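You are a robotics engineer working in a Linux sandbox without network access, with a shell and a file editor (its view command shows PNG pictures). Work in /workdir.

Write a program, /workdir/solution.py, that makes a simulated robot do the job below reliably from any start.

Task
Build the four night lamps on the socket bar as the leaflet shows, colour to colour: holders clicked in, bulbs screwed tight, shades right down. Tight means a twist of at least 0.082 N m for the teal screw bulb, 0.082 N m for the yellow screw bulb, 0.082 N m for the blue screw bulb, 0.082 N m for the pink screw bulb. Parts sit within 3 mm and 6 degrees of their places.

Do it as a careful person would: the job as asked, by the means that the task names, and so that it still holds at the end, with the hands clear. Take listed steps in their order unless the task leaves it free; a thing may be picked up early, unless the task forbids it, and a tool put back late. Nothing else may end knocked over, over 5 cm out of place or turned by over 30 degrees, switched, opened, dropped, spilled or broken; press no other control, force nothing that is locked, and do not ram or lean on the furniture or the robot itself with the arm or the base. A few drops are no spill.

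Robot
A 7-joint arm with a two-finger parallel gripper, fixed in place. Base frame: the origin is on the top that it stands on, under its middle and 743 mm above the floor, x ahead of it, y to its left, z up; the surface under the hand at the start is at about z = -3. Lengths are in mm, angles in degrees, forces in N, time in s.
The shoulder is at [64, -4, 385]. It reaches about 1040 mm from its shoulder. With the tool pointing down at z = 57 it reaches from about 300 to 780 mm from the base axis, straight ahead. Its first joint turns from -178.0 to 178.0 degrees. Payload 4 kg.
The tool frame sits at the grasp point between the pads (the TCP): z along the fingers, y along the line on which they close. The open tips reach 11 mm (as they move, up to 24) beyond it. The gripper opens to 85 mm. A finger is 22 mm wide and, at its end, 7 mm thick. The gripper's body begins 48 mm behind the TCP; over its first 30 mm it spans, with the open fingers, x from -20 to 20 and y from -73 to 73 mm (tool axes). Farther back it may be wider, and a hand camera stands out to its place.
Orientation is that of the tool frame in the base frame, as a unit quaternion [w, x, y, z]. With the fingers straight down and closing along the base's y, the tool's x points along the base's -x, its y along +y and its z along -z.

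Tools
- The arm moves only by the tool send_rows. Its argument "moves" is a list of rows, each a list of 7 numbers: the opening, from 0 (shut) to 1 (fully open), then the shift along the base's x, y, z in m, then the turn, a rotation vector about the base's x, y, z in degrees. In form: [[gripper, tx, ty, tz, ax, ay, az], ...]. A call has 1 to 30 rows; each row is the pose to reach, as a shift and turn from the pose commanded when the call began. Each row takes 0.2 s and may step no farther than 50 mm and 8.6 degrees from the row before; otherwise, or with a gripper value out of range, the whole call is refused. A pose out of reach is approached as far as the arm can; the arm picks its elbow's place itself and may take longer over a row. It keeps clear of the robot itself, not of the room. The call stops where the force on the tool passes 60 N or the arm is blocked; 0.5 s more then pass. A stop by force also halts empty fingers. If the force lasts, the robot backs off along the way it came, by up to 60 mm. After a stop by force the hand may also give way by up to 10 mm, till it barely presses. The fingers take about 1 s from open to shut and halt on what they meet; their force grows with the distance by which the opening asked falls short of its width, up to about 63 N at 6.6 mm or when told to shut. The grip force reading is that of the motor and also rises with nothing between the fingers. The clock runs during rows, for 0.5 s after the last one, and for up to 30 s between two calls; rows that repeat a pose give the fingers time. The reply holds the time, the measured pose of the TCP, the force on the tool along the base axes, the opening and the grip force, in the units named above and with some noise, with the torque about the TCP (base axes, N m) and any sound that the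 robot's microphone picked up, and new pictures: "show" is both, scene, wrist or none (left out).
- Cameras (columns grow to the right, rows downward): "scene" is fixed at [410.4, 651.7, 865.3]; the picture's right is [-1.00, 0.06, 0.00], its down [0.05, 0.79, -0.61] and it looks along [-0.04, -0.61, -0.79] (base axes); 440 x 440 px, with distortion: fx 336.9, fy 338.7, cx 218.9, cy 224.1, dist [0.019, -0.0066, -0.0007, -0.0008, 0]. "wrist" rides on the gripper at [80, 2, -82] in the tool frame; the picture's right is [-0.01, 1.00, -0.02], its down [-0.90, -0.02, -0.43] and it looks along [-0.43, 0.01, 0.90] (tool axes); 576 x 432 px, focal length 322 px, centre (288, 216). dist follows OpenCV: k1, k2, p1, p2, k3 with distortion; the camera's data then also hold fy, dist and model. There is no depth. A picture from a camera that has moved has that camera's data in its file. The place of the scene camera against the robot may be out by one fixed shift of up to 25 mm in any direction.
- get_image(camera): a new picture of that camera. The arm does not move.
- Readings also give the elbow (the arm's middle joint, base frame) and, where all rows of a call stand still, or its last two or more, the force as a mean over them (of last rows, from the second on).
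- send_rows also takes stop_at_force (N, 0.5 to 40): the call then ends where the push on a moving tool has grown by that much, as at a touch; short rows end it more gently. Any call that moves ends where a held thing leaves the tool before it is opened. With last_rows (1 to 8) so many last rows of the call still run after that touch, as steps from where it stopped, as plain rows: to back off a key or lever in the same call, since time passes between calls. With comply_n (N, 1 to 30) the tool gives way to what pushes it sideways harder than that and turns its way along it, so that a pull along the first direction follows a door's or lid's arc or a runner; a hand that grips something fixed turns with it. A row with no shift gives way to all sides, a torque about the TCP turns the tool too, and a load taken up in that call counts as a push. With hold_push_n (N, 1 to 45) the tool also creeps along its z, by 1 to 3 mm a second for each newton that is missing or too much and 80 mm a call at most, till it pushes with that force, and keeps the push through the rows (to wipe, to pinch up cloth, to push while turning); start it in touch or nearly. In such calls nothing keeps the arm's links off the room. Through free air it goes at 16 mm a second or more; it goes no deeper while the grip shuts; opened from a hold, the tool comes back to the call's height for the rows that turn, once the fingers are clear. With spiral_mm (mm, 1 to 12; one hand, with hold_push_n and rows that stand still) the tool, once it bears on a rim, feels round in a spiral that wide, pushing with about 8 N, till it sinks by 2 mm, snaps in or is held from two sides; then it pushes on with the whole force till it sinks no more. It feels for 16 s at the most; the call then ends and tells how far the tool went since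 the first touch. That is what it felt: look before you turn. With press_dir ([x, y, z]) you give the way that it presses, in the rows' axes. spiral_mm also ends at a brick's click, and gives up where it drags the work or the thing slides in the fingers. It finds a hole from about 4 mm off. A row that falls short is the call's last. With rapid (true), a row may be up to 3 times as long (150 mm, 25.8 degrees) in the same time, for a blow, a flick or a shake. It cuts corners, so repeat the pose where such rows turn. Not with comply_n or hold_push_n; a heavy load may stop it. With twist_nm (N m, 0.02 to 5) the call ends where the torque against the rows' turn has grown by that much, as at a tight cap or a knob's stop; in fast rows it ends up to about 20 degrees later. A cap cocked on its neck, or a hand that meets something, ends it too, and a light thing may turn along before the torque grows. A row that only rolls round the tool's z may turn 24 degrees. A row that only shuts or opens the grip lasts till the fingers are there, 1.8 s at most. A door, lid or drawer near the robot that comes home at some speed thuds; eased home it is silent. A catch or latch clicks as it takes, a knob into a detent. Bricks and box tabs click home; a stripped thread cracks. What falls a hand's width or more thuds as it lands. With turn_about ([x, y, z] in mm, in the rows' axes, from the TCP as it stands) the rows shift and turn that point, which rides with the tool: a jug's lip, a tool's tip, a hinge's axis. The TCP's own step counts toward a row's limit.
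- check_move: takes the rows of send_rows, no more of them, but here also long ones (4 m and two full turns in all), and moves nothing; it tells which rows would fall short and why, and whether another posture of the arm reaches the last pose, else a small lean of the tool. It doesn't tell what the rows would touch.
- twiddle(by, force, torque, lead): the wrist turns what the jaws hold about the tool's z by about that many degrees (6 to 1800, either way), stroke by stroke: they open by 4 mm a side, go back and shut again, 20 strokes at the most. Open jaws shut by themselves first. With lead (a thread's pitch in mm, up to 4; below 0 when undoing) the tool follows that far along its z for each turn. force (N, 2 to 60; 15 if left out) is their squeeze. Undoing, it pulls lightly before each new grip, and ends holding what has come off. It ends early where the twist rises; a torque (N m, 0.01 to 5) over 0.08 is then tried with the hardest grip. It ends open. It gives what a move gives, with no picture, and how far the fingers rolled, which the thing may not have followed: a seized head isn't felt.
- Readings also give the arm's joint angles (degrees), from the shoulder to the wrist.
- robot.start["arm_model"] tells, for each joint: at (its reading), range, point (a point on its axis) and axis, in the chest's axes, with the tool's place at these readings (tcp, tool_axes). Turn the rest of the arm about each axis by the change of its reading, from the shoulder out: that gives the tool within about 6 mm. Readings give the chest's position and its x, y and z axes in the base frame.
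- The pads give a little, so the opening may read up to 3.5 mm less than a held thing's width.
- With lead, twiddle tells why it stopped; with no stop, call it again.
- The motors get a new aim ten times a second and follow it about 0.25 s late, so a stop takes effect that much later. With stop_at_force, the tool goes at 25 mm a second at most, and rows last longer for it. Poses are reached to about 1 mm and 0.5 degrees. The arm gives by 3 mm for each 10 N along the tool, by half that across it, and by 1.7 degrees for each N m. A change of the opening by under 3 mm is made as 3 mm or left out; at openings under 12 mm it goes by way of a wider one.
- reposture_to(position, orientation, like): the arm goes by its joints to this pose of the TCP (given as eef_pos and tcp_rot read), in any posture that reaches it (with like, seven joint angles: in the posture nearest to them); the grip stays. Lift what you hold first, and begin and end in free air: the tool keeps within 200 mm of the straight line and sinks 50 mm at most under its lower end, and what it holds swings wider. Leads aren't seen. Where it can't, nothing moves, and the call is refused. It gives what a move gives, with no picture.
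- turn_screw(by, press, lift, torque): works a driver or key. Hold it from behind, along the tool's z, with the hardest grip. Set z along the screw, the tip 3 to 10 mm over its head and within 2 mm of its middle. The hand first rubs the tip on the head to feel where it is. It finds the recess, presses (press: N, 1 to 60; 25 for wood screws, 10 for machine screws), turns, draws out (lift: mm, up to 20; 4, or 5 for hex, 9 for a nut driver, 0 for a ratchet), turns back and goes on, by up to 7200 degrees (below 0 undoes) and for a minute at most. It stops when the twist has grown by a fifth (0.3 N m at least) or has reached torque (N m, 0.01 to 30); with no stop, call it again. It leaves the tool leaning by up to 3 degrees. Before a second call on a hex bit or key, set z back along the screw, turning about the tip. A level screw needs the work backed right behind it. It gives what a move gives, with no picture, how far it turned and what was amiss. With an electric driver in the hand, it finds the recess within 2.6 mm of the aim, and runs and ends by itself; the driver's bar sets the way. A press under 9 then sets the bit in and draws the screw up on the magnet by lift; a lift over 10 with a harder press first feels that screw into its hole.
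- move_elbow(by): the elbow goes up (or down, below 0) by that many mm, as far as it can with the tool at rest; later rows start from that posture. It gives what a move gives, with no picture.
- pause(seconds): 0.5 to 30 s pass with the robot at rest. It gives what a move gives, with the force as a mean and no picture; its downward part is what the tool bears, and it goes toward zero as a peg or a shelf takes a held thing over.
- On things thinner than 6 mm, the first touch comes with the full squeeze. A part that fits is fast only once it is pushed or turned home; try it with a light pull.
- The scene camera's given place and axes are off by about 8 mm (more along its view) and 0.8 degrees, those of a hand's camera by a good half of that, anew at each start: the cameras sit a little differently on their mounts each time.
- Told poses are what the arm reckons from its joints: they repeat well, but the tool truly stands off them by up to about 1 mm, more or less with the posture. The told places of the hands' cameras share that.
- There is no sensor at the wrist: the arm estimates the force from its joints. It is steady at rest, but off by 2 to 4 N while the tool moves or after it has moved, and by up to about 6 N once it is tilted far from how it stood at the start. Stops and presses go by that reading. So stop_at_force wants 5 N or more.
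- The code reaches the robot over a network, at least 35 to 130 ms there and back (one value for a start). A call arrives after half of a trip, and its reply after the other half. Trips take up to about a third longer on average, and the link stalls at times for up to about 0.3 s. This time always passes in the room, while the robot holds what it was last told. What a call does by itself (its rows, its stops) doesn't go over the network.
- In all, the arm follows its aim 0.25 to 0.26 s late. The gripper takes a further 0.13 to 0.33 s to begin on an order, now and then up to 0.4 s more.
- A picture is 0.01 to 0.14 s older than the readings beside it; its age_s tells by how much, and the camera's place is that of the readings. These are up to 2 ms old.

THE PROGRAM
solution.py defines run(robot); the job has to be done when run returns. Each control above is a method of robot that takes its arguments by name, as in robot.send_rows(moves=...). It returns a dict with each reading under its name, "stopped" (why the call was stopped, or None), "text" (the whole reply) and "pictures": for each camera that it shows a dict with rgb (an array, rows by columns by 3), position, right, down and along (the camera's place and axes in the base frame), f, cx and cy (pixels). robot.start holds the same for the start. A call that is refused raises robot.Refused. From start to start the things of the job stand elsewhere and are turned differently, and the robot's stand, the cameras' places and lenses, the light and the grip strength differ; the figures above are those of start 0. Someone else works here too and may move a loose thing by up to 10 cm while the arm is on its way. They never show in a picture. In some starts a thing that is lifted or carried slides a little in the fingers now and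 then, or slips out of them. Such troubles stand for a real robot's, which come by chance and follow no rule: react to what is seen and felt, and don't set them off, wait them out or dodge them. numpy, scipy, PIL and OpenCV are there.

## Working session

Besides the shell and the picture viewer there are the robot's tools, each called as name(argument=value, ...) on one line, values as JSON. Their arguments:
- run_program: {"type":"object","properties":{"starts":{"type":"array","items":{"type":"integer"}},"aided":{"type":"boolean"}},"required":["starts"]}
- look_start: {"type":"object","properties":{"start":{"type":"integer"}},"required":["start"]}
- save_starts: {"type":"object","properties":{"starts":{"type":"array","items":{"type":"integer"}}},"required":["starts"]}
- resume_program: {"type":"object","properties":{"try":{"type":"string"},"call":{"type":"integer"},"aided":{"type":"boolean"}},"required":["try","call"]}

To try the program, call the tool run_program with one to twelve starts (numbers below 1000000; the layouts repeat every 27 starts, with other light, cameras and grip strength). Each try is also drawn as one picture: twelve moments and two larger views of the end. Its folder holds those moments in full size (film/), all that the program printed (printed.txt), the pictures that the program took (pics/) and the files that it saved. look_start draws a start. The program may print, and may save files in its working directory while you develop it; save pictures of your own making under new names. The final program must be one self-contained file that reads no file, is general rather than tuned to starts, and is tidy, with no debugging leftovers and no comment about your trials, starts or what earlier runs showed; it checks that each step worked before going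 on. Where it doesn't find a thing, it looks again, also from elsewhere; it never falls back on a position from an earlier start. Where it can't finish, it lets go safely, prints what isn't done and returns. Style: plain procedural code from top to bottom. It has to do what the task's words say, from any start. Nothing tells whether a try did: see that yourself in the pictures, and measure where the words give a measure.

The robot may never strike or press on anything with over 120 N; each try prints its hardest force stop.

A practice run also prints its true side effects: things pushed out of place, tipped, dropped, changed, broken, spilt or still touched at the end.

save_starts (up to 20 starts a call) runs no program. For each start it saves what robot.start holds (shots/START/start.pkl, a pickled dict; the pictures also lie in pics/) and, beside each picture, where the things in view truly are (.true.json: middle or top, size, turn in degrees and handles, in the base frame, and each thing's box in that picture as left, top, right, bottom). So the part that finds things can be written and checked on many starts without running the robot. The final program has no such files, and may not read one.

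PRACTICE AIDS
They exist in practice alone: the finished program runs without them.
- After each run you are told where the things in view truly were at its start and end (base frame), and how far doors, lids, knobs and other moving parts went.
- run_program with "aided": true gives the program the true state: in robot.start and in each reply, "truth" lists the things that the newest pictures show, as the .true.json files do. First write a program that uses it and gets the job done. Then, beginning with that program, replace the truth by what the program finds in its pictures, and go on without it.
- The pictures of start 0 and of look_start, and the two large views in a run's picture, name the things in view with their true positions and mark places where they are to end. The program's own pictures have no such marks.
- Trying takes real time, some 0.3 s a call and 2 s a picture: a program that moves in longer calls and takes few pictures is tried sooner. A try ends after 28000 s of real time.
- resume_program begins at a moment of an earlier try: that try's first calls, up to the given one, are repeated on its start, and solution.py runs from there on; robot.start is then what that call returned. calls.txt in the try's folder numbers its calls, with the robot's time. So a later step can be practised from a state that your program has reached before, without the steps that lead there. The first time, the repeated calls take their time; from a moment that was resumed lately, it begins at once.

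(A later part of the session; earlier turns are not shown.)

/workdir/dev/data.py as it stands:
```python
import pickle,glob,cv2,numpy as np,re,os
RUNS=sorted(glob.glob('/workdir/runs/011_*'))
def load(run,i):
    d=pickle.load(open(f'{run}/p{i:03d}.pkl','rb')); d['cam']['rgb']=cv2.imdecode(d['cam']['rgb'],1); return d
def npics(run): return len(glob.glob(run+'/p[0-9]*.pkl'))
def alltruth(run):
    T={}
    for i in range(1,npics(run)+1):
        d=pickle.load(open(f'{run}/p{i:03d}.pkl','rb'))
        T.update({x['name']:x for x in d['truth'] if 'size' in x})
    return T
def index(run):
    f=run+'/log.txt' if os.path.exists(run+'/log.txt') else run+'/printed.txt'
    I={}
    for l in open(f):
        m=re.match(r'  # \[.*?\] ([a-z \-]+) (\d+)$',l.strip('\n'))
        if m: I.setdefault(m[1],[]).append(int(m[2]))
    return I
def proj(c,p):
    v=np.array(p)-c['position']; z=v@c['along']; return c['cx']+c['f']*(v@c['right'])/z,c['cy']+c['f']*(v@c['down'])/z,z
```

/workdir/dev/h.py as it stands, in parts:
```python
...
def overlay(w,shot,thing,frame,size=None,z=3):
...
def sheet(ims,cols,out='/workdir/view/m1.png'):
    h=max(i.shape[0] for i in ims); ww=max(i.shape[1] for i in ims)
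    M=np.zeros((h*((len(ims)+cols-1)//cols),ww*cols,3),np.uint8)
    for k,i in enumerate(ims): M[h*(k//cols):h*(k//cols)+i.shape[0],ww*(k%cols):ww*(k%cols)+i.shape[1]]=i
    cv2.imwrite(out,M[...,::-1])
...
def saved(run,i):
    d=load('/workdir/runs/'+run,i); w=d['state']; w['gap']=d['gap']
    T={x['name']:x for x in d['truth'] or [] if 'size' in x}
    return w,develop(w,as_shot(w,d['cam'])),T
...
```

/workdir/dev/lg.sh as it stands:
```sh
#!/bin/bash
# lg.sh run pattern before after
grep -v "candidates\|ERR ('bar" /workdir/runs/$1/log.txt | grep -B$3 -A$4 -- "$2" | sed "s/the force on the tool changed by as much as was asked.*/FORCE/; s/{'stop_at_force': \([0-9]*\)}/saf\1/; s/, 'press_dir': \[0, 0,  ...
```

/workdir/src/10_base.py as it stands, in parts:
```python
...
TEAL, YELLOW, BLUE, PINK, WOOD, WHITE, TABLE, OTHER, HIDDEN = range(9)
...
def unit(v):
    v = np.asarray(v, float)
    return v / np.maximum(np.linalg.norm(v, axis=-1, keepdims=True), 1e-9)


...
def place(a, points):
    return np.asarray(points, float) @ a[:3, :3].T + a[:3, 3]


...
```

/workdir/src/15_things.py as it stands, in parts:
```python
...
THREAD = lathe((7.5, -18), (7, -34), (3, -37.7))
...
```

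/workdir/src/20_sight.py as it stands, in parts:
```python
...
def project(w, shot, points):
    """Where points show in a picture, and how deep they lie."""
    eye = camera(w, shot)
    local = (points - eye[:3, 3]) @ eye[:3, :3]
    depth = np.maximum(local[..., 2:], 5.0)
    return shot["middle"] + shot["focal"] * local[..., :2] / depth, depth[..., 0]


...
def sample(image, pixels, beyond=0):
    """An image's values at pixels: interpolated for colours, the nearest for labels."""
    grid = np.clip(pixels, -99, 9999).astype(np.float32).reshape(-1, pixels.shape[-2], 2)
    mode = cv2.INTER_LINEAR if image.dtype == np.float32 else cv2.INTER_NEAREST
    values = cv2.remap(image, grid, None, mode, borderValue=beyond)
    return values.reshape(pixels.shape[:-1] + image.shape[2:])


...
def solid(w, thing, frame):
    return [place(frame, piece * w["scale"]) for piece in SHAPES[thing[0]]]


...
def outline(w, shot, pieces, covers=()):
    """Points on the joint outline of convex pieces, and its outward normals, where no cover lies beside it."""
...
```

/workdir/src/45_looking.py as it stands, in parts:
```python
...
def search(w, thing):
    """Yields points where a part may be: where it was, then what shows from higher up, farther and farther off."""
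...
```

View /workdir/view/m1.png

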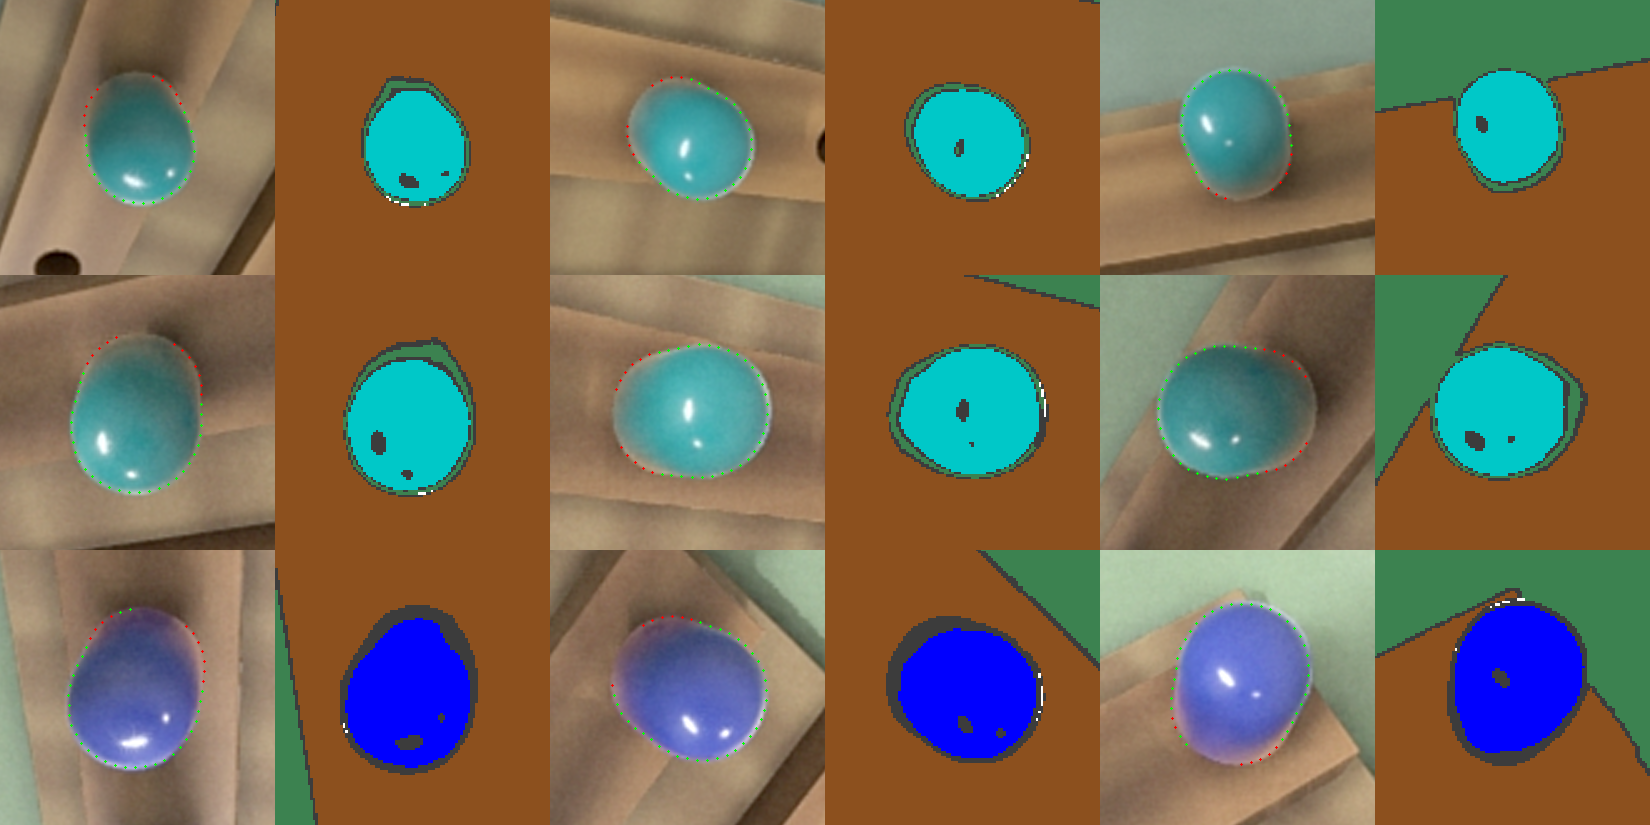

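```bash
cd /workdir && python3 - <<'E'
import glob,re,numpy as np
A={}
for f in sorted(glob.glob('runs/01[24]_*/log.txt')):
    cur=None
    for l in open(f):
        m=re.search(r'===== (\w+) (\w+)',l)
        if m: cur=(m[2],['teal','yellow','blue','pink'].index(m[1]))
        m=re.search(r"candidates \('(\w+)', (\d)\) \[\(([\d.]+)",l)
        if m and cur==(m[1],int(m[2])): A.setdefault(m[1],[]).append(float(m[3])); cur=None
        m=re.search(r"seated \('(\w+)', (\d)\) ([\d.]+)",l)
        if m: A.setdefault('seated '+m[1],[]).append(float(m[3])); cur=None
        m=re.search(r"last look ([\d.]+)",l)
        if m: A.setdefault('last',[]).append(float(m[1]))
        m=re.search(r"\] bar ([\d.]+)",l)
        if m: A.setdefault('bar',[]).append(float(m[1]))
        m=re.search(r"calibrated ([\d.]+)",l)
        if m: A.setdefault('cal',[]).append(float(m[1]))
for k,v in A.items(): print(k,len(v),sorted(v)[:12],np.median(v))
E
echo; dev/lg.sh 014_start31 "SETBACK the fingers" 10 0; echo; dev/lg.sh 014_start55 "SETBACK" 8 12; echo;  dev/lg.sh 014_start57 "SETBACK the fingers" 9 0
```

```text
cal 13 [0.81, 0.87, 0.88, 0.88, 0.9, 0.9, 0.91, 0.91, 0.91, 0.92, 0.93, 0.93] 0.91
holder 85 [0.47, 0.66, 0.67, 0.69, 0.7, 0.71, 0.71, 0.71, 0.71, 0.72, 0.72, 0.72] 0.79
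last 203 [0.0, 0.01, 0.38, 0.49, 0.5, 0.5, 0.5, 0.53, 0.53, 0.54, 0.55, 0.55] 0.75
bar 330 [0.29, 0.41, 0.43, 0.44, 0.47, 0.49, 0.49, 0.5, 0.51, 0.51, 0.52, 0.53] 0.84
seated holder 47 [0.51, 0.52, 0.53, 0.56, 0.57, 0.58, 0.59, 0.61, 0.61, 0.64, 0.64, 0.65] 0.74
bulb 111 [0.35, 0.35, 0.44, 0.44, 0.44, 0.44, 0.45, 0.46, 0.46, 0.46, 0.47, 0.47] 0.83
seated bulb 92 [0.56, 0.59, 0.59, 0.59, 0.59, 0.59, 0.59, 0.61, 0.61, 0.63, 0.63, 0.63] 0.7
shade 47 [0.71, 0.73, 0.73, 0.73, 0.73, 0.74, 0.74, 0.74, 0.75, 0.75, 0.75, 0.75] 0.78
seated shade 45 [0.63, 0.65, 0.66, 0.67, 0.68, 0.68, 0.68, 0.69, 0.7, 0.7, 0.7, 0.7] 0.73

 . t343 n19 [572.5, 444.1, 112.5] e [0. 0.3 0.2] J [52, 67, 12, 47, 4, 64, 51] F [0.4, -0.8, 0.5] T -0.03 g85.0 85.1 0.1 
 . t346 n6 [557.2, 408.3, 88.8] e [-0.4 0.5 0.3] J [47, 54, 8, 96, 5, 2, 53] F [-0.2, -1.3, 0.9] T 0.03 g85.0 85.1 0.1 
 ERR ('bulb', 0) at [584. 471. 23.] err [-0.1 -0.1 0.7] tilt 89.0/90 
 # [346|444|43|p53] plan 9.68 of 107 pick [ 46. 695. 38. -11. -3. 2.] put [ 73. 401. 29. -6. -11. 62.] 60.2 78.2
 . t355 n15 [586.7, 475.7, 81.3] e [-0.3 0. -0.4] J [53, 73, 22, 39, -12, 65, 6] F [-0.1, -1.3, 2.4] T 0.14 g78.2 78.3 0.1 
 # [355|447|43|p54] last look 0.8 [-0.01 -0.17 0.02]
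 ERR ('bulb', 0) at [584. 471. 23.] err [-0.1 -0.1 0.7] tilt 89.0/90 
 . t358 n11 saf12 [593.1, 469.4, 36.7] e [-0.2 -0.5 -0.8] J [52, 77, 22, 39, -12, 62, 6] F [-0.4, 0.5, 2.2] T -0.17 g78.2 78.3 0.0 
 . t360 n1 [593.2, 469.4, 37.4] e [0. 0. 0.] J [52, 77, 22, 39, -12, 62, 6] F [-0.9, 0.5, 2.5] T 0.09 g54.2 54.3 0.1 stopped in row 1: the held thing left the tool; the commande 
 . t360 n1 [593.3, 469.5, 37.4] e [0.1 0.1 0. ] J [52, 77, 22, 39, -12, 62, 6] F [-1.0, 0.5, 2.5] T 0.1 g54.2 54.3 0.0 
 # [360|451|43|p54] SETBACK the fingers did not close on it squarely

 # [132|171|25|p25] plan 4.42 of 5 pick [-70. 385. 27. 49. -15. 68.] put [ 37. 507. 69. -9. 53. 10.] 27.1 45.1
 . t136 n13 [435.5, -351.8, 72.2] e [ 0.3 -0.7 0.2] J [-105, 81, -52, 113, -3, -3, 92] F [-3.1, -0.8, -0.8] T -0.2 g45.1 45.1 0.0 
 # [136|174|25|p26] last look 0.79 [-0.14 -0.21 0.03]
 ERR ('holder', 2) at [ 462. -348. 17.] err [0.6 0.4 0.8] tilt 105.1/105 yawerr 0.7
 . t138 n11 saf12 [435.2, -348.0, 26.3] e [ 0. 0.2 -0.8] J [-105, 87, -50, 110, 0, -5, 94] F [-1.4, -0.6, 0.4] T -0.13 g45.1 45.1 0.0 
 . t141 n1 [435.1, -347.8, 26.6] e [-0.1 0.4 -0.5] J [-105, 87, -50, 111, 0, -5, 94] F [-2.0, -1.1, 0.6] T -0.11 g19.1 26.8 81.3 
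 . t141 n1 [435.1, -347.8, 26.6] e [-0.1 0.4 -0.5] J [-105, 87, -50, 111, 0, -5, 94] F [-2.0, -1.1, 0.6] T -0.11 g19.1 26.8 81.8 
 . t143 n7 [435.5, -347.5, 64.4] e [0. 0. 0.] J [-104, 82, -51, 113, -1, -5, 91] F [-0.4, -0.4, 0.3] T -0.3 g19.1 16.8 0.1 stopped in row 6: the held thing left the tool; the commande IH [-3
 # [143|181|25|p26] SETBACK it did not come up
 # [143|181|25|p26] ===== blue holder 3
 . t144 n1 [435.6, -347.6, 64.5] e [ 0.1 -0.1 0.1] J [-104, 82, -51, 113, -1, -5, 91] F [-0.5, -0.5, 0.2] T -0.3 g16.8 15.6 0.0 
 . t146 n5 [435.3, -347.1, 109.2] e [-0.2 0.4 -0.2] J [-105, 75, -53, 116, -3, -3, 88] F [-4.1, 1.4, -0.3] T -0.48 g16.8 15.6 0.2 
 # [151|187|25|p26] elbow [-78.4, 57.9, -12.1, 116.9, 78.8, -40.1, -9.4] 0.36
 . t154 n11 [419.3, -349.8, 108.4] e [ 0.3 -0. 0.5] J [-21, 62, 44, 78, 142, -70, -129] F [0.8, -0.7, -1.0] T -0.1 g85.0 84.8 0.1 
 # [156|191|25|p27] elbow [-34.1, 56.5, 18.2, 77.6, 164.8, -62.8, -145.5] 0.22
 . t159 n11 [232.3, -171.7, 349.5] e [ 0. -0.1 0. ] J [8, 8, 59, 114, 175, -75, -147] F [-0.2, 0.3, -0.1] T -0.03 g85.0 84.8 0.2 
 # [168|199|25|p27] reposture [-38.2, 6.9, 6.1, 114.3, -1.0, 38.9, 1.2]
 . t171 n9 [377.9, -317.8, 82.5] e [-0.7 0.1 -0. ] J [-91, 58, -39, 122, -34, -5, 43] F [-1.3, 0.4, 0.0] T -0.24 g85.0 84.8 0.0 
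 # [176|205|25|p28] elbow [-74.2, 50.7, -13.6, 122.9, 75.6, -19.2, -73.7] 0.52
 . t179 n13 [380.9, -314.1, 83.8] e [-0.5 0.4 0.5] J [-4, 57, 43, 135, 30, -34, -3] F [-3.3, 0.8, -0.3] T 0.3 g85.0 84.8 0.0 
 # [182|211|26|p29] elbow [-21.7, 49.6, 18.6, 134.2, -2.9, -29.2, 36.9] 0.79

 . t3407 n9 [564.7, 184.0, 74.7] e [-0.4 -0.3 0.6] J [2, 57, -11, 125, 12, -40, 22] F [3.0, -1.3, 1.3] T 0.22 g85.0 85.1 0.1 
 ERR ('bulb', 0) at [637. 226. 41.] err [ 0.2 -5. 1.3] tilt 21.0/0 
 # [3407|3321|291|p674] plan 0.16 of 12321 pick [ 30. 683. 54. -17. 13. -36.] put [ 14. 422. 97. 0. -0. -24.] 26.38 44.38
 . t3412 n14 [639.4, 246.3, 95.2] e [-0.3 -0.1 -0.4] J [36, 73, 21, 39, -3, 80, -34] F [1.8, -1.3, 0.4] T -0.02 g44.4 44.5 0.1 
 # [3412|3323|291|p675] last look 0.5 [-0.39 -0.39 0.01]
 ERR ('bulb', 0) at [637. 226. 41.] err [ 0.2 -5. 1.3] tilt 21.0/0 
 . t3415 n11 saf12 [637.4, 230.5, 53.6] e [-0. 0.1 0.1] J [36, 75, 20, 43, -3, 74, -34] F [1.3, -1.0, 1.1] T 0.04 g44.4 44.5 0.0 
 . t3416 n1 [637.6, 231.1, 53.6] e [0.2 0.7 0.1] J [36, 75, 20, 43, -3, 74, -34] F [1.7, -0.4, 1.0] T 0.05 g20.4 30.4 46.2 
 . t3417 n1 [637.6, 231.1, 53.6] e [0.2 0.7 0.1] J [36, 75, 20, 43, -3, 74, -34] F [1.5, -0.2, 1.2] T 0.06 g20.4 30.4 46.9 
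 # [3417|3327|291|p675] SETBACK the fingers did not close on it squarely
```

```bash
cd /workdir && cat > dev/ih.py <<'E'
import glob,re,sys,numpy as np
n=0
for f in sorted(glob.glob('runs/%s/log.txt'%sys.argv[1])):
    L=open(f).read().split('\n')
    for i,l in enumerate(L):
        if '] in hand' in l:
            n+=1
            ih=[re.search(r'IH \[(.*?)\] t(\d+)/(\d+)',x) for x in L[i-1:i]][0]
            if not ih: continue
            e=np.array(ih[1].split(),float); kind=re.search(r"\('(\w+)', (\d)",L[i+1])
            nxt=[re.sub(r' +',' ',x.split('] ',1)[1])[:22] for x in L[i+1:i+14] if 'lowered' in x or 'spiral' in x and '#' in x]
            if np.abs(e).max()>float(sys.argv[2]) or abs(int(ih[2])-int(ih[3]))>3 or len(nxt)>1:
                print(f[5:-8],re.search(r'p\d+',l)[0],kind[1],e,ih[2],ih[3],'|',re.sub(r' +',' ',l.split('in hand')[1])[:42],nxt)
print(n)
E
python3 dev/ih.py '01[24]_*' 1.9; python3 - <<'E'
import glob,re,numpy as np
for f in sorted(glob.glob('/workdir/runs/014_*/log.txt')):
    out=[];cur=[]
    for l in open(f):
        m=re.search(r'stroke (\d+) twist (\S+)',l)
        if m: cur.append((int(m[1]),float(m[2])))
        if '=====' in l and cur: out.append('%d:'%cur[0][0]+' '.join('%.0f'%(100*c[1]) for c in cur)); cur=[]
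    print(f[-10:-8],' | '.join(out))
E
```

```text
014_start31 p27 holder [-0.1 -0.   0.8] 0 2 |  0.21 0.65 [ 0.78 -0.15 0.38] [ 0. -0.03 0 ['lowered 17.69 [ 0.8 0.', 'spiralled 1.41 [-2.1 0']
014_start39 p137 shade [ 1.3 -0.3  5.5] 0 1 |  0.26 0.6 [1.61 0.06 3.21] [ 0. -0.1 0. ] ['lowered 8.48 [-1.7 1.9', 'spiralled 4.78 [-0.4 4']
014_start54 p53 bulb [-2.  -0.8 -1.2] 0 1 |  0.31 0.41 [-0.51 0.18 0.24] [ 0. 0.18 -0. []
014_start55 p119 shade [ 0.1 -0.1  6.8] 0 0 |  0.18 0.63 [ 0.83 -0.26 5.67] [-0. -0.35 0 ['lowered 3.0 [1.9 0.8 0']
014_start56 p804 shade [ 3.2  0.6 13.5] 0 1 |  0.25 0.66 [ 2.89 0.2 12.76] [0. 0.79 0. ] ['lowered 2.27 [ 0.9 -1.']
145
31 140:25 -7 28 3 46 30 | 140:1 -1 1 0 36 43 | 140:-4 1 -1 12 27 | 140:-1 0 1 0 34 31
39 140:13 4 1 0 2 41 40 | 140:7 7 -2 -13 11 41 33 | 140:-1 0 2 -1 6 43 37 | 140:10 11 -2 -2 0 32 47
45 140:13 -8 -13 -1 -14 -14 14 4 12 11 23 | 140:13 4 13 6 13 11 13 10 33 21 | 140:19 43 -1 -7 -6 2 17 24 | 140:-15 4 -14 2 6 11 1 9 10 11 12 | 140:5 4 3 12 4 4 3 8 4 16 9 | 140:5 3 -1 8 -23 11 25 10 19 24 | 140:5 6 7 4 6 4 9 2 12 13
46 
47 140:7 -3 -2 -2 3 42 54 | 180:-2 -2 -5 8 43 53 | 140:-1 0 0 0 -2 41 42 | 140:-1 -3 -0 -0 -1 48 50
48 180:7 -7 7 24 45 | 140:-0 -5 -1 -3 -2 11 23 23 | 140:-3 -5 -5 -9 11 21 15 | 140:-7 3 9 5 1 25 31
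54 140:2 0 1 -4 8 36 37 | 140:2 -1 -2 -0 7 40 32 | 140:3 -2 -2 -2 7 22 23 | 140:2 3 -9 0 9 24 21
55 140:-4 8 -7 -4 -12 3 34 40 | 140:-1 -1 0 -2 -0 -14 48 59 | 140:-0 -2 0 3 13 -6 34 56 | 140:3 -1 9 5 -1 -6 41 44
56 110:8 7 -7 -4 7 25 37 | 110:-0 -7 -4 -0 -1 17 16 | 140:10 1 0 2 14 25
57 140:0 -1 0 -0 18 18 | 140:-3 -2 3 -0 15 11 10 12 14
60 
```

```bash
cd /workdir && grep -n "===== .*bulb\|seated ('bulb" runs/014_start45/log.txt | cut -c1-110; dev/lg.sh 014_start45 "stroke 1540" 9 0 150 | sed -n 12,22p;  dev/lg.sh 014_start47 "stroke 980" 9 0 150 | head -10; ls runs/014_start45 | grep -v "^p[0-9]"
```

```text
281:  # [296|365|28|p50] ===== teal bulb 5
307:  # [334|408|34|p54] ===== teal bulb 4
344:  # [366|441|35|p59] ===== teal bulb 3
349:  # [371|446|35|p61] seated ('bulb', 0) 0.65 [-0.03  0.33  6.41]
421:  # [524|642|36|p61] ===== teal bulb 2
426:  # [529|646|36|p63] seated ('bulb', 0) 0.74 [-0.2  -0.03 -0.19]
491:  # [665|826|37|p63] ===== teal bulb 1
496:  # [670|831|37|p65] seated ('bulb', 0) 0.7 [-0.18  0.24 -0.13]
498:  # [670|831|37|p65] ===== blue bulb 5
524:  # [706|871|43|p69] ===== blue bulb 4
553:  # [747|916|52|p73] ===== blue bulb 3
586:  # [780|951|53|p78] ===== blue bulb 2
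592:  # [786|956|53|p80] seated ('bulb', 2) 0.69 [ 0.5  -0.38  6.48]
645:  # [895|1092|53|p80] ===== blue bulb 1
650:  # [900|1098|54|p82] seated ('bulb', 2) 0.75 [-0.61 -0.35  0.15]
652:  # [900|1098|54|p82] ===== pink bulb 5
677:  # [939|1140|60|p86] ===== pink bulb 4
705:  # [981|1183|70|p90] ===== pink bulb 3
737:  # [1016|1223|71|p95] ===== pink bulb 2
743:  # [1024|1232|71|p97] seated ('bulb', 3) 0.74 [0.72 0.57 6.92]
815:  # [1176|1443|71|p97] ===== pink bulb 1
820:  # [1181|1449|72|p99] seated ('bulb', 3) 0.78 [-0.61 -0.33  0.36]
892:  # [1332|1653|72|p99] ===== pink bulb 0
897:  # [1337|1659|73|p101] seated ('bulb', 3) 0.77 [-0.16 -0.18  0.28]
899:  # [1337|1659|73|p101] ===== yellow bulb 5
929:  # [1370|1696|74|p106] ===== yellow bulb 4
934:  # [1376|1702|74|p108] seated ('bulb', 1) 0.69 [0.14 0.56 6.62]
999:  # [1510|1877|75|p108] ===== yellow bulb 3
1004:  # [1515|1883|75|p110] seated ('bulb', 1) 0.7 [0.2  0.07 0.12]
1006:  # [1515|1883|75|p110] ===== pink bulb 5
1011:  # [1521|1889|75|p112] seated ('bulb', 3) 0.77 [-0.03  0.14  0.38]
1076:  # [1656|2068|76|p112] ===== pink bulb 4
1081:  # [1660|2073|76|p114] seated ('bulb', 3) 0.8 [-0.37  0.17  0.24]
 . t1153 n22 [302.9, 71.7, 94.5] e [ 0.5 -0.3 0.5] J [-4, 40, -9, 136, -22, 13, -31] F [-0.8, 1.6, 6.2] T 0.07 g19.7 24.4 25.7 
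 . t1155 n1 [302.7, 71.4, 93.9] e [ 0.3 -0.6 -0.1] J [-5, 40, -9, 136, -22, 13, -31] F [-0.4, 0.7, 1.3] T -0.03 g33.8 34.0 0.0 
 . t1155 n1 [302.9, 71.5, 94.0] e [ 0.5 -0.5 -0. ] J [-5, 40, -9, 136, -22, 13, -31] F [-0.5, 0.7, 1.4] T -0.04 g33.8 34.0 0.1 
 # [1155|1418|71|p97] stroke 1400 twist 0.112
 . t1160 n19 [300.9, 77.9, 95.5] e [ 0.4 0.2 -0.2] J [31, 39, -1, 136, 47, 16, 9] F [-0.3, -0.2, 2.3] T -0.13 g33.8 34.0 0.0 
 . t1162 n1 [300.8, 77.8, 95.4] e [ 0.3 0.1 -0.3] J [31, 39, -1, 136, 47, 16, 9] F [-0.3, -0.2, 2.4] T -0.12 g19.2 24.4 28.0 
 . t1167 n22 [302.5, 71.6, 94.4] e [ 0.1 -0.4 0.4] J [-5, 40, -10, 136, -22, 12, -32] F [0.3, -0.1, 2.7] T -0.03 g19.2 24.4 26.2 
 . t1168 n1 [302.4, 71.7, 94.4] e [ 0. -0.3 0.4] J [-5, 40, -10, 136, -22, 12, -32] F [-0.3, 1.0, 2.8] T -0.15 g33.8 34.0 0.1 
 . t1169 n1 [302.5, 71.7, 94.4] e [ 0.1 -0.3 0.4] J [-5, 40, -9, 136, -22, 12, -32] F [-0.3, 1.0, 2.9] T -0.15 g33.8 34.0 0.0 
 # [1169|1438|71|p97] stroke 1540 twist 0.119
--
 . t514 n22 [301.9, 0.5, 97.6] e [ 0.1 -0.5 0.3] J [-19, 39, -7, 138, -30, 12, -22] F [1.7, -1.9, 1.7] T 0.61 g22.0 24.9 19.5 
 . t515 n1 [301.7, 0.5, 97.6] e [-0.1 -0.5 0.3] J [-20, 39, -7, 138, -31, 12, -23] F [2.2, 0.7, 1.4] T 0.18 g34.2 33.6 0.0 
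 . t516 n1 [301.8, 0.5, 97.6] e [-0. -0.5 0.3] J [-20, 39, -7, 138, -31, 12, -23] F [2.1, 0.6, 1.4] T 0.19 g34.2 33.6 0.1 
 # [516|602|53|p66] stroke 840 twist 0.415
 . t520 n19 [300.9, 6.8, 99.3] e [-0.7 -0.2 0.4] J [20, 38, 5, 139, 38, 13, 18] F [0.1, -0.2, 2.0] T 0.09 g34.2 33.6 0.2 
 . t521 n1 [300.8, 6.8, 99.2] e [-0.8 -0.2 0.3] J [20, 38, 5, 139, 38, 13, 18] F [0.1, -0.3, 2.1] T 0.04 g21.8 24.9 19.8 
 . t526 n22 [302.0, 0.4, 97.5] e [ 0.2 -0.6 0.2] J [-19, 39, -7, 138, -31, 13, -22] F [0.8, 0.4, 3.5] T 0.7 g21.8 24.9 19.7 
 . t528 n1 [301.8, 0.3, 97.4] e [-0. -0.7 0.1] J [-20, 39, -7, 138, -31, 12, -22] F [0.7, 1.1, 3.4] T 0.17 g34.2 33.6 0.1 
 . t528 n1 [301.9, 0.4, 97.5] e [ 0.1 -0.6 0.2] J [-20, 39, -7, 138, -31, 12, -22] F [0.7, 1.1, 3.3] T 0.16 g34.2 33.6 0.1 
 # [528|617|53|p66] stroke 980 twist 0.539
calls.txt
film
film.png
log.txt
pics
printed.txt
solution.py
```

```bash
cd /workdir && cat >> dev/h.py <<'E'
def inhand_list(pat):
    out=[]
    for f in sorted(glob.glob('/workdir/runs/%s/log.txt'%pat)):
        L=open(f).read().split('\n')
        for i,l in enumerate(L):
            if '] in hand' in l:
                ih=re.search(r'IH \[(.*?)\] t(\d+)/(\d+)',L[i-1]); kind=re.search(r"\('(\w+)', (\d)",L[i+1])
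                if ih: out.append((f.split('/')[-2],int(re.search(r'\|p(\d+)',l)[1]),(kind[1],int(kind[2])),np.array(ih[1].split(),float),int(ih[3])))
    return out
E
cat > /tmp/a.py <<'E'
exec(open('/workdir/dev/h.py').read())
L=inhand_list('014_*'); ims=[]
B=[x for x in L if x[2][0]=='bulb'][::3][:12]+[x for x in L if x[2][0]=='holder'][::6][:6]
for run,k,t,e,tl in B:
    w,s,T=saved(run,k); ims.append(overlay(w,s,t,s['tool']@w['in_hand'],230,1.25))
sheet(ims,6)
E
python3 /tmp/a.py; for k in bulb holder shade; do cat runs/014_*/log.txt | awk -v k=$k '/=====/{c=$5} /lowered/{if(c==k) print}' | sed 's/.*lowered //; s/\[.* \([-0-9.]*\) *\]/:\1/; s/ //g' | tr '\n' ' '; echo; done
```

```text
5.52:0.8 5.78:0.4 6.1: 6.26:5.6 5.92:3.3 6.0:5.7 6.14:-0.4 6.48:5.6 6.79:6.3 6.73:2.8 5.61:4.1 6.61:4.6 5.93:3.8 5.7:4.4 6.03:4.6 5.45:0.9 5.79:4.5 5.63:1.2 4.88:1.1 6.34:2.5 5.98:0.8 5.67:0.7 5.66:0.5 5.38:1.6 6.7:7.6 5.92:0.7 6.74:3.4 6.49: 5.85:2.5 5.43:1.9 5.57:3.2 4.88:-3.1 4.98:-3.2 
17.69:-0.3 4.33:5.7 13.34:-1.7 5.06:6.4 11.93:-2.8 14.35:0.6 6.48:5.8 4.67:6.5 4.48:5.6 5.64:8.3 6.37: 5.65:8.4 5.65:6.5 6.32:9.8 5.2:6.9 5.14:7.2 11.89:0.4 6.28: 11.77:0.1 5.25:5.7 5.43:2.2 12.2:1.7 5.29:4.9 5.39:5.2 5.23:6.3 5.42:7.2 14.42:0.4 12.56:0.8 5.97:8.1 5.93:6.3 6.11:2.6 6.88:6.9 5.0:8.1 5.02:5.2 5.15:6.9 4.79:4.7 4.38:3.8 5.06:4.5 
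2.59:0.7 2.42:-1.6 2.43: 2.2:-0.8 2.8: 1.97:0.4 8.48:-1.8 2.32:0.9 2.01:-0.4 2.59:-0.4 2.5:-0.5 2.7:-0.4 2.69:1.4 2.16:-0.9 2.3:1.4 2.62:-0.8 1.95:-1.1 2.57:-1.8 2.0:-2.2 4.62:3.3 2.96:1.6 2.09:-0.6 2.81:-1.1 2.21:1.1 3.0:0.3 2.48:2.8 3.77:4.2 2.29:-0.2 2.53:1.1 2.42:0.5 2.27:2.5 2.9:0.7 2.47: 
```

View /workdir/view/m1.png

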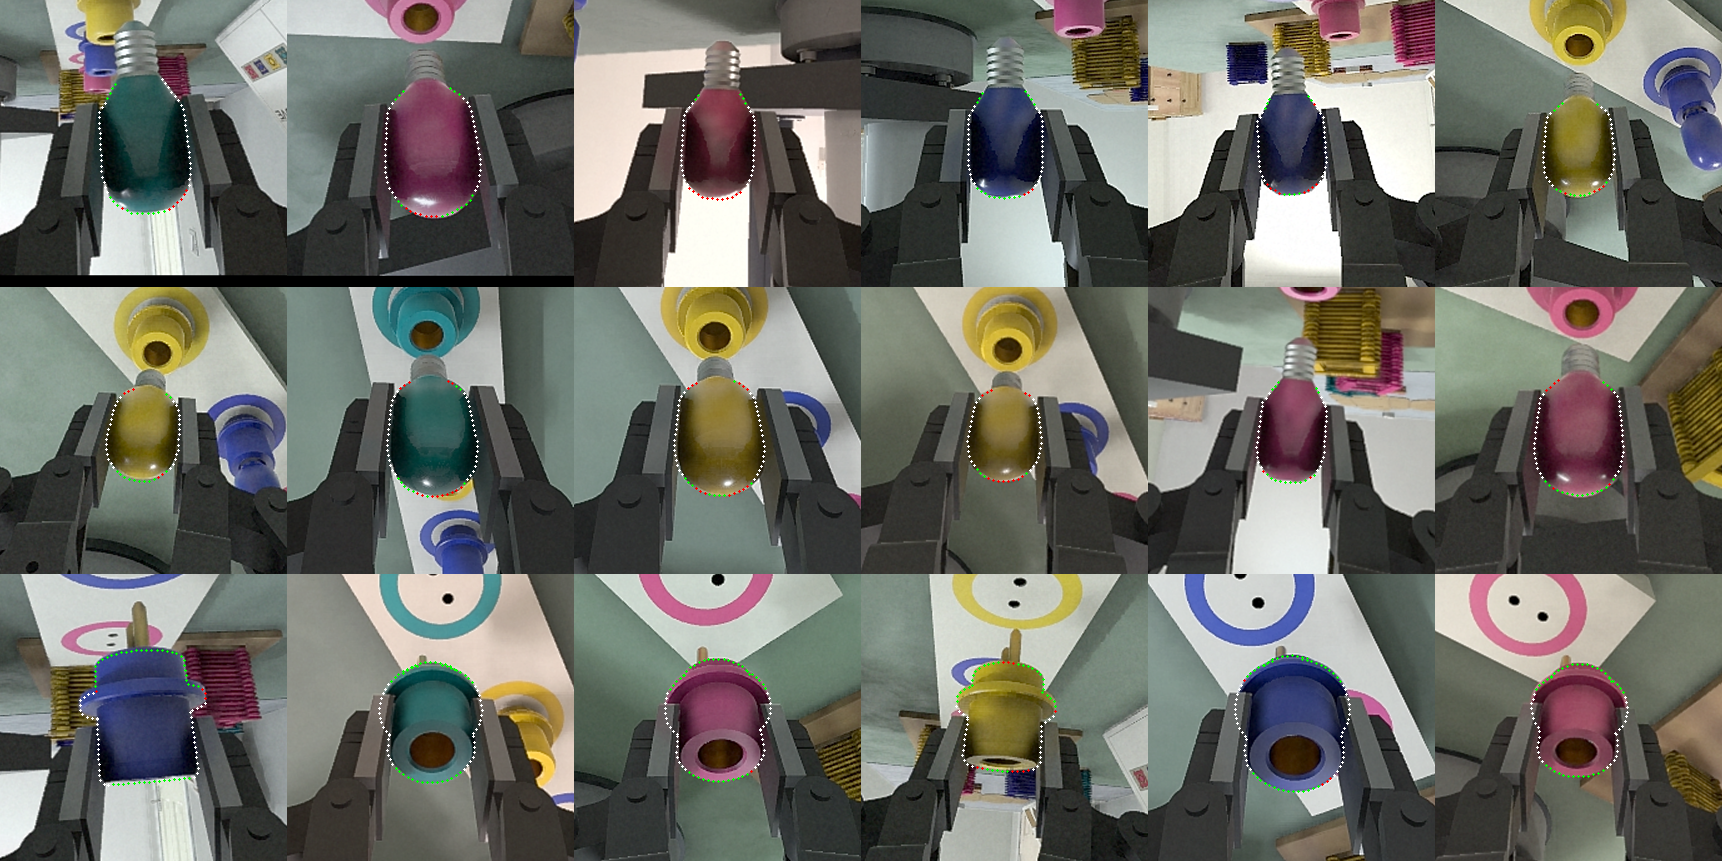

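```bash
cd /workdir && cat > /tmp/a.py <<'E'
exec(open('/workdir/dev/h.py').read())
L=inhand_list('01[24]_*'); R={}
def scores(w,shot,t,shifts,K=0.2,sides=False):
    frame=shot['tool']@w['in_hand']
    pieces=solid(w,t,frame)+([place(frame,THREAD*w['scale'])] if t[0]=='bulb' else [])
    points,normals=outline(w,shot,pieces)
    if not sides:
        keep=sample(shot['labels'],project(w,shot,points)[0],HIDDEN)!=HIDDEN; points,normals=points[keep],normals[keep]
    px=project(w,shot,points+(shifts@shot['tool'][:3,:3].T)[:,None])[0]
    lg=np.log(cv2.GaussianBlur(shot['rgb'],(0,0),0.9)+0.08)
    a,b=[np.linalg.norm(sample(lg,px+n)-sample(lg,px-n),axis=-1) for n in (normals,normals[:,::-1]*(1,-1))]
    return np.tanh(np.maximum(a-1.5*b,0)/K).mean(axis=1)
for run,k,t,e,tl in L:
    w,s,T=saved(run,k)
    los=unit((w['in_hand'][:3,3]-w['mount'][:3,3])*(1,0,1)); acr=np.cross((0,1,0),los)
    G=np.array([(a,b,c) for a in np.arange(-14,14.1,.33) for b in np.arange(-12,12.1,1) for c in (-1,-.66,-.33,0,.33,.66,1)]); sh=G[:,:1]*acr+G[:,1:2]*los+G[:,2:]*(0,1,0)
    for sides in (False,True):
        sc=scores(w,s,t,sh,sides=sides); i=np.argmax(sc); d=sh[i]-e
        R.setdefault((t[0],sides),[]).append((d@acr,d@los,sc[i],sc[np.abs(G[:,0]-G[i,0])>3].max()))
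for k,v in R.items():
    v=np.array(v); print(k,len(v),'across',np.percentile(v[:,0],[0,5,25,50,75,95,100]).round(1),'los',np.percentile(v[:,1],[0,5,25,50,75,95,100]).round(1),'best',np.percentile(v[:,2],[0,50]).round(2),'ratio',np.percentile(v[:,3]/v[:,2],[50,95,100]).round(2))
E
time python3 /tmp/a.py
```

```text
('holder', False) 38 across [-1.4 -1.1 -0.4  0.3  0.6  1.6  1.8] los [-1.  -0.7  0.1  1.5  5.2  7.4  8.2] best [0.8 0.9] ratio [0.69 0.84 0.91]
('holder', True) 38 across [-1.5 -0.9 -0.6  0.2  0.8  1.5  1.8] los [-0.9 -0.3  0.7  2.2  4.7  7.3  9.4] best [0.65 0.75] ratio [0.72 0.88 0.93]
('bulb', False) 34 across [-0.9 -0.4 -0.   0.2  0.5  1.1  1.6] los [-2.4 -1.8 -0.9  0.2  2.1  4.2  4.7] best [0.52 0.74] ratio [0.67 0.83 0.97]
('bulb', True) 34 across [-1.2 -0.7 -0.2  0.2  0.4  1.1  1.8] los [-1.3 -0.8  0.9  2.6  3.2  4.   4.4] best [0.59 0.78] ratio [0.69 0.8  0.91]
('shade', False) 33 across [-1.1 -0.9 -0.3  0.2  0.7  1.4  1.5] los [-1.8 -1.3 -0.7  0.1  0.6  1.4  2. ] best [0.66 0.8 ] ratio [0.82 0.93 0.99]
('shade', True) 33 across [-1.4 -1.  -0.2  0.2  0.7  1.5  1.5] los [-1.8 -0.8 -0.   0.4  0.6  1.4  1.7] best [0.62 0.71] ratio [0.72 0.89 0.92]
real	0m25.434s
user	0m25.966s
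sys	0m2.229s
```

```bash
cd /workdir && cat > /tmp/a.py <<'E'
exec(open('/workdir/dev/h.py').read())
L=inhand_list('01[24]_*'); R={}
def scores(w,shot,t,frame,shifts,lg,K=0.2):
    pieces=solid(w,t,frame)+([place(frame,THREAD*w['scale'])] if t[0]=='bulb' else [])
    points,normals=outline(w,shot,pieces)
    keep=np.abs((points-shot['tool'][:3,3])@shot['tool'][:3,1]); keep=(np.abs(keep-shot['gap']/2)>1.0)|(t[0]=='shade'); points,normals=points[keep],normals[keep]
    px=project(w,shot,points+(shifts@shot['tool'][:3,:3].T)[:,None])[0]
    a,b=[np.linalg.norm(sample(lg,px+n)-sample(lg,px-n),axis=-1) for n in (normals,normals[:,::-1]*(1,-1))]
    return np.sqrt(np.maximum(a-1.5*b,0)).mean(axis=1)
for run,k,t,e,tl in L:
    if t[0]=='shade': continue
    w,s,T=saved(run,k)
    los=unit((w['in_hand'][:3,3]-w['mount'][:3,3])*(1,0,1)); acr=np.cross((0,1,0),los); ax=w['in_hand'][:3,2]; lat=np.cross((0,1,0),ax)
    G=np.array([(a,b,c) for a in np.arange(-4,4.1,.33) for b in np.arange(-12,12.1,1) for c in (-1,-.66,-.33,0,.33,.66,1)]); sh=G[:,:1]*acr+G[:,1:2]*los+G[:,2:]*(0,1,0)
    bl=cv2.GaussianBlur(s['rgb'],(0,0),0.9)
    for mode,lg in (('log',np.log(bl+.08)),('lin',bl)):
        sc=scores(w,s,t,s['tool']@w['in_hand'],sh,lg); i=np.argmax(sc); d=sh[i]-e
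        R.setdefault((t[0],mode,abs(los@ax)<0.5),[]).append((d@acr,d@los,d@lat,d@ax,sh[i]@acr,sc[(np.abs(G[:,0])<1.1)&(np.abs(G[:,1])<1.1)].max()/sc[i]))
for k,v in sorted(R.items()):
    v=np.array(v); P=lambda c:np.percentile(v[:,c],[0,10,50,90,100]).round(1+(c==5)); print(k,len(v),'los',P(1),'lat',P(2),'acr-prior',P(4),'ratio',P(5))
E
time python3 /tmp/a.py
```

```text
('bulb', 'lin', np.False_) 17 los [-2.4 -1.8 -0.5  1.4  4.6] lat [-2.1 -1.6 -0.2  1.1  2.5] acr-prior [-0.7 -0.4 -0.   0.3  0.6] ratio [0.98 0.98 1.   1.   1.  ]
('bulb', 'lin', np.True_) 17 los [-1.3 -0.4  1.2  2.9  3.7] lat [-1.3 -0.4  1.2  2.9  3.5] acr-prior [-0.7 -0.4 -0.   0.6  1.6] ratio [0.95 0.96 1.   1.   1.  ]
('bulb', 'log', np.False_) 17 los [-2.4 -1.8 -0.5  1.2  2.9] lat [-2.1 -1.7 -0.2  0.3  1.9] acr-prior [-0.4 -0.4 -0.   0.6  1. ] ratio [0.94 0.98 1.   1.   1.  ]
('bulb', 'log', np.True_) 17 los [-0.3  0.1  1.9  3.8  3.9] lat [-0.3  0.1  1.9  3.7  3.9] acr-prior [-0.4 -0.2  0.3  0.6  1.6] ratio [0.94 0.96 0.99 1.   1.  ]
('holder', 'lin', np.False_) 29 los [-1.  -0.9  0.5 10.3 11.2] lat [-1.5 -1.1  0.2  4.7  5.3] acr-prior [-0.7 -0.4 -0.   1.9  2.3] ratio [0.92 0.94 1.   1.   1.  ]
('holder', 'lin', np.True_) 9 los [-1.2 -0.8 -0.3  2.2  6.2] lat [-1.3 -0.9 -0.3  2.   5.7] acr-prior [-0.  -0.   0.3  0.7  1. ] ratio [0.96 0.98 1.   1.   1.  ]
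('holder', 'log', np.False_) 29 los [-1.   0.   2.4  9.7 11.9] lat [-1.  -0.8  1.6  5.   5.9] acr-prior [-1.  -1.  -0.   1.6  2.3] ratio [0.83 0.9  0.99 1.   1.  ]
('holder', 'log', np.True_) 9 los [-0.3  0.2  0.8  6.9  7.2] lat [-0.3  0.1  0.8  6.4  6.7] acr-prior [-0.  -0.   0.3  1.1  1.6] ratio [0.85 0.88 0.97 1.   1.  ]
real	0m5.985s
user	0m6.072s
sys	0m0.594s
```

```bash
cd /workdir && cat > dev/slides.py <<'E'
import glob,re,sys,numpy as np
for f in sorted(glob.glob('runs/%s/log.txt'%sys.argv[1])):
    prev=None;cur=''
    for l in open(f):
        if '=====' in l: cur=l.split('=====')[1].strip(); prev=None
        m=re.search(r'IH \[(.*?)\] t(\d+)/(\d+)',l)
        if not m: continue
        e=np.array(m[1].split(),float); dt=int(m[3])-int(m[2])
        if prev is not None and 'stop_at' not in l and 'hold_push' not in l and not prev[3] and (np.linalg.norm(e-prev[0])>2.3 or abs(dt-prev[1])>3):
            print(f[5:-8],cur,l.split()[1:3],prev[0],'->',e,'tilt',prev[2],'->',m[2],m[3],'left' if 'left the' in l else '')
        prev=(e,dt,m[2],'stop_at' in l or 'hold_push' in l or bool(prev and prev[3]))
E
python3 dev/slides.py '01[234]_*'
```

```text
014_start31 blue holder 4 ['t169', 'n24'] [-0.5  0.2  0.3] -> [-0.1 -0.   0.8] tilt 105 -> 0 2 
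014_start31 blue shade 4 ['t1161', 'n4'] [-0.1  0.6  1. ] -> [-0.5  0.4 -1.3] tilt 0 -> 0 1 
014_start39 yellow holder 5 ['t103', 'n29'] [ 1.  -0.1  0.5] -> [-0.1 -0.1  1.1] tilt 106 -> 105 96 
014_start39 blue shade 5 ['t1171', 'n27'] [ 0.3 -0.1 -0.3] -> [ 18.8  55.4 104.8] tilt 0 -> 3 0 left
014_start39 blue shade 4 ['t1209', 'n19'] [-0.3 -0.6  0.2] -> [ 1.3 -0.3  5.5] tilt 0 -> 0 1 
014_start45 pink bulb 3 ['t1011', 'n4'] [ 0.7 -0.2  0.2] -> [ 1.  -0.8 -2.1] tilt 0 -> 0 1 
014_start47 pink holder 5 ['t291', 'n7'] [ 0.1 -0.3 -0.6] -> [ 1.7 -0.  -6. ] tilt 0 -> 0 0 
014_start48 yellow holder 5 ['t111', 'n4'] [-0.2 -0.2  0.6] -> [ 0.8  0.2 -3.3] tilt 0 -> 0 1 
014_start48 blue holder 3 ['t630', 'n4'] [ 0.2  0.5 -0.8] -> [ 0.1 -0.2 -3. ] tilt 0 -> 0 2 
014_start48 yellow shade 5 ['t1368', 'n4'] [0.6 0.  0.9] -> [ 0.1 -0.1 -2. ] tilt 0 -> 0 0 
014_start54 blue bulb 5 ['t509', 'n31'] [-0.6 -0.6  0.8] -> [ 0.3  0.8 -0.8] tilt 90 -> 90 89 
014_start54 pink shade 5 ['t1127', 'n4'] [-0.6 -0.1 -0.8] -> [-0.6  0.5  1.6] tilt 0 -> 0 0 
014_start55 blue holder 3 ['t208', 'n6'] [-0.2 -0.3 -1.5] -> [ 1.3  0.1 -3.7] tilt 0 -> 0 1 
014_start55 teal shade 5 ['t1176', 'n34'] [ 0.1 -0.4  0.1] -> [ 0.1 -0.1  6.8] tilt 0 -> 0 0 
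014_start55 teal shade 5 ['t1177', 'n3'] [ 0.1 -0.1  6.8] -> [-0.8 -0.1  1. ] tilt 0 -> 0 1 
014_start56 yellow shade 5 ['t4069', 'n4'] [-0.2 -0.1  0.3] -> [ 1.5 -0.3 -1.4] tilt 0 -> 0 1 
014_start56 pink shade 5 ['t4155', 'n4'] [ 3.2  0.6 13.5] -> [-0.2  0.2  1.6] tilt 0 -> 0 1 
014_start57 pink shade 5 ['t3927', 'n4'] [ 0.5  0.2 -0.9] -> [-0.6 -0.4  1.4] tilt 0 -> 0 0 
```

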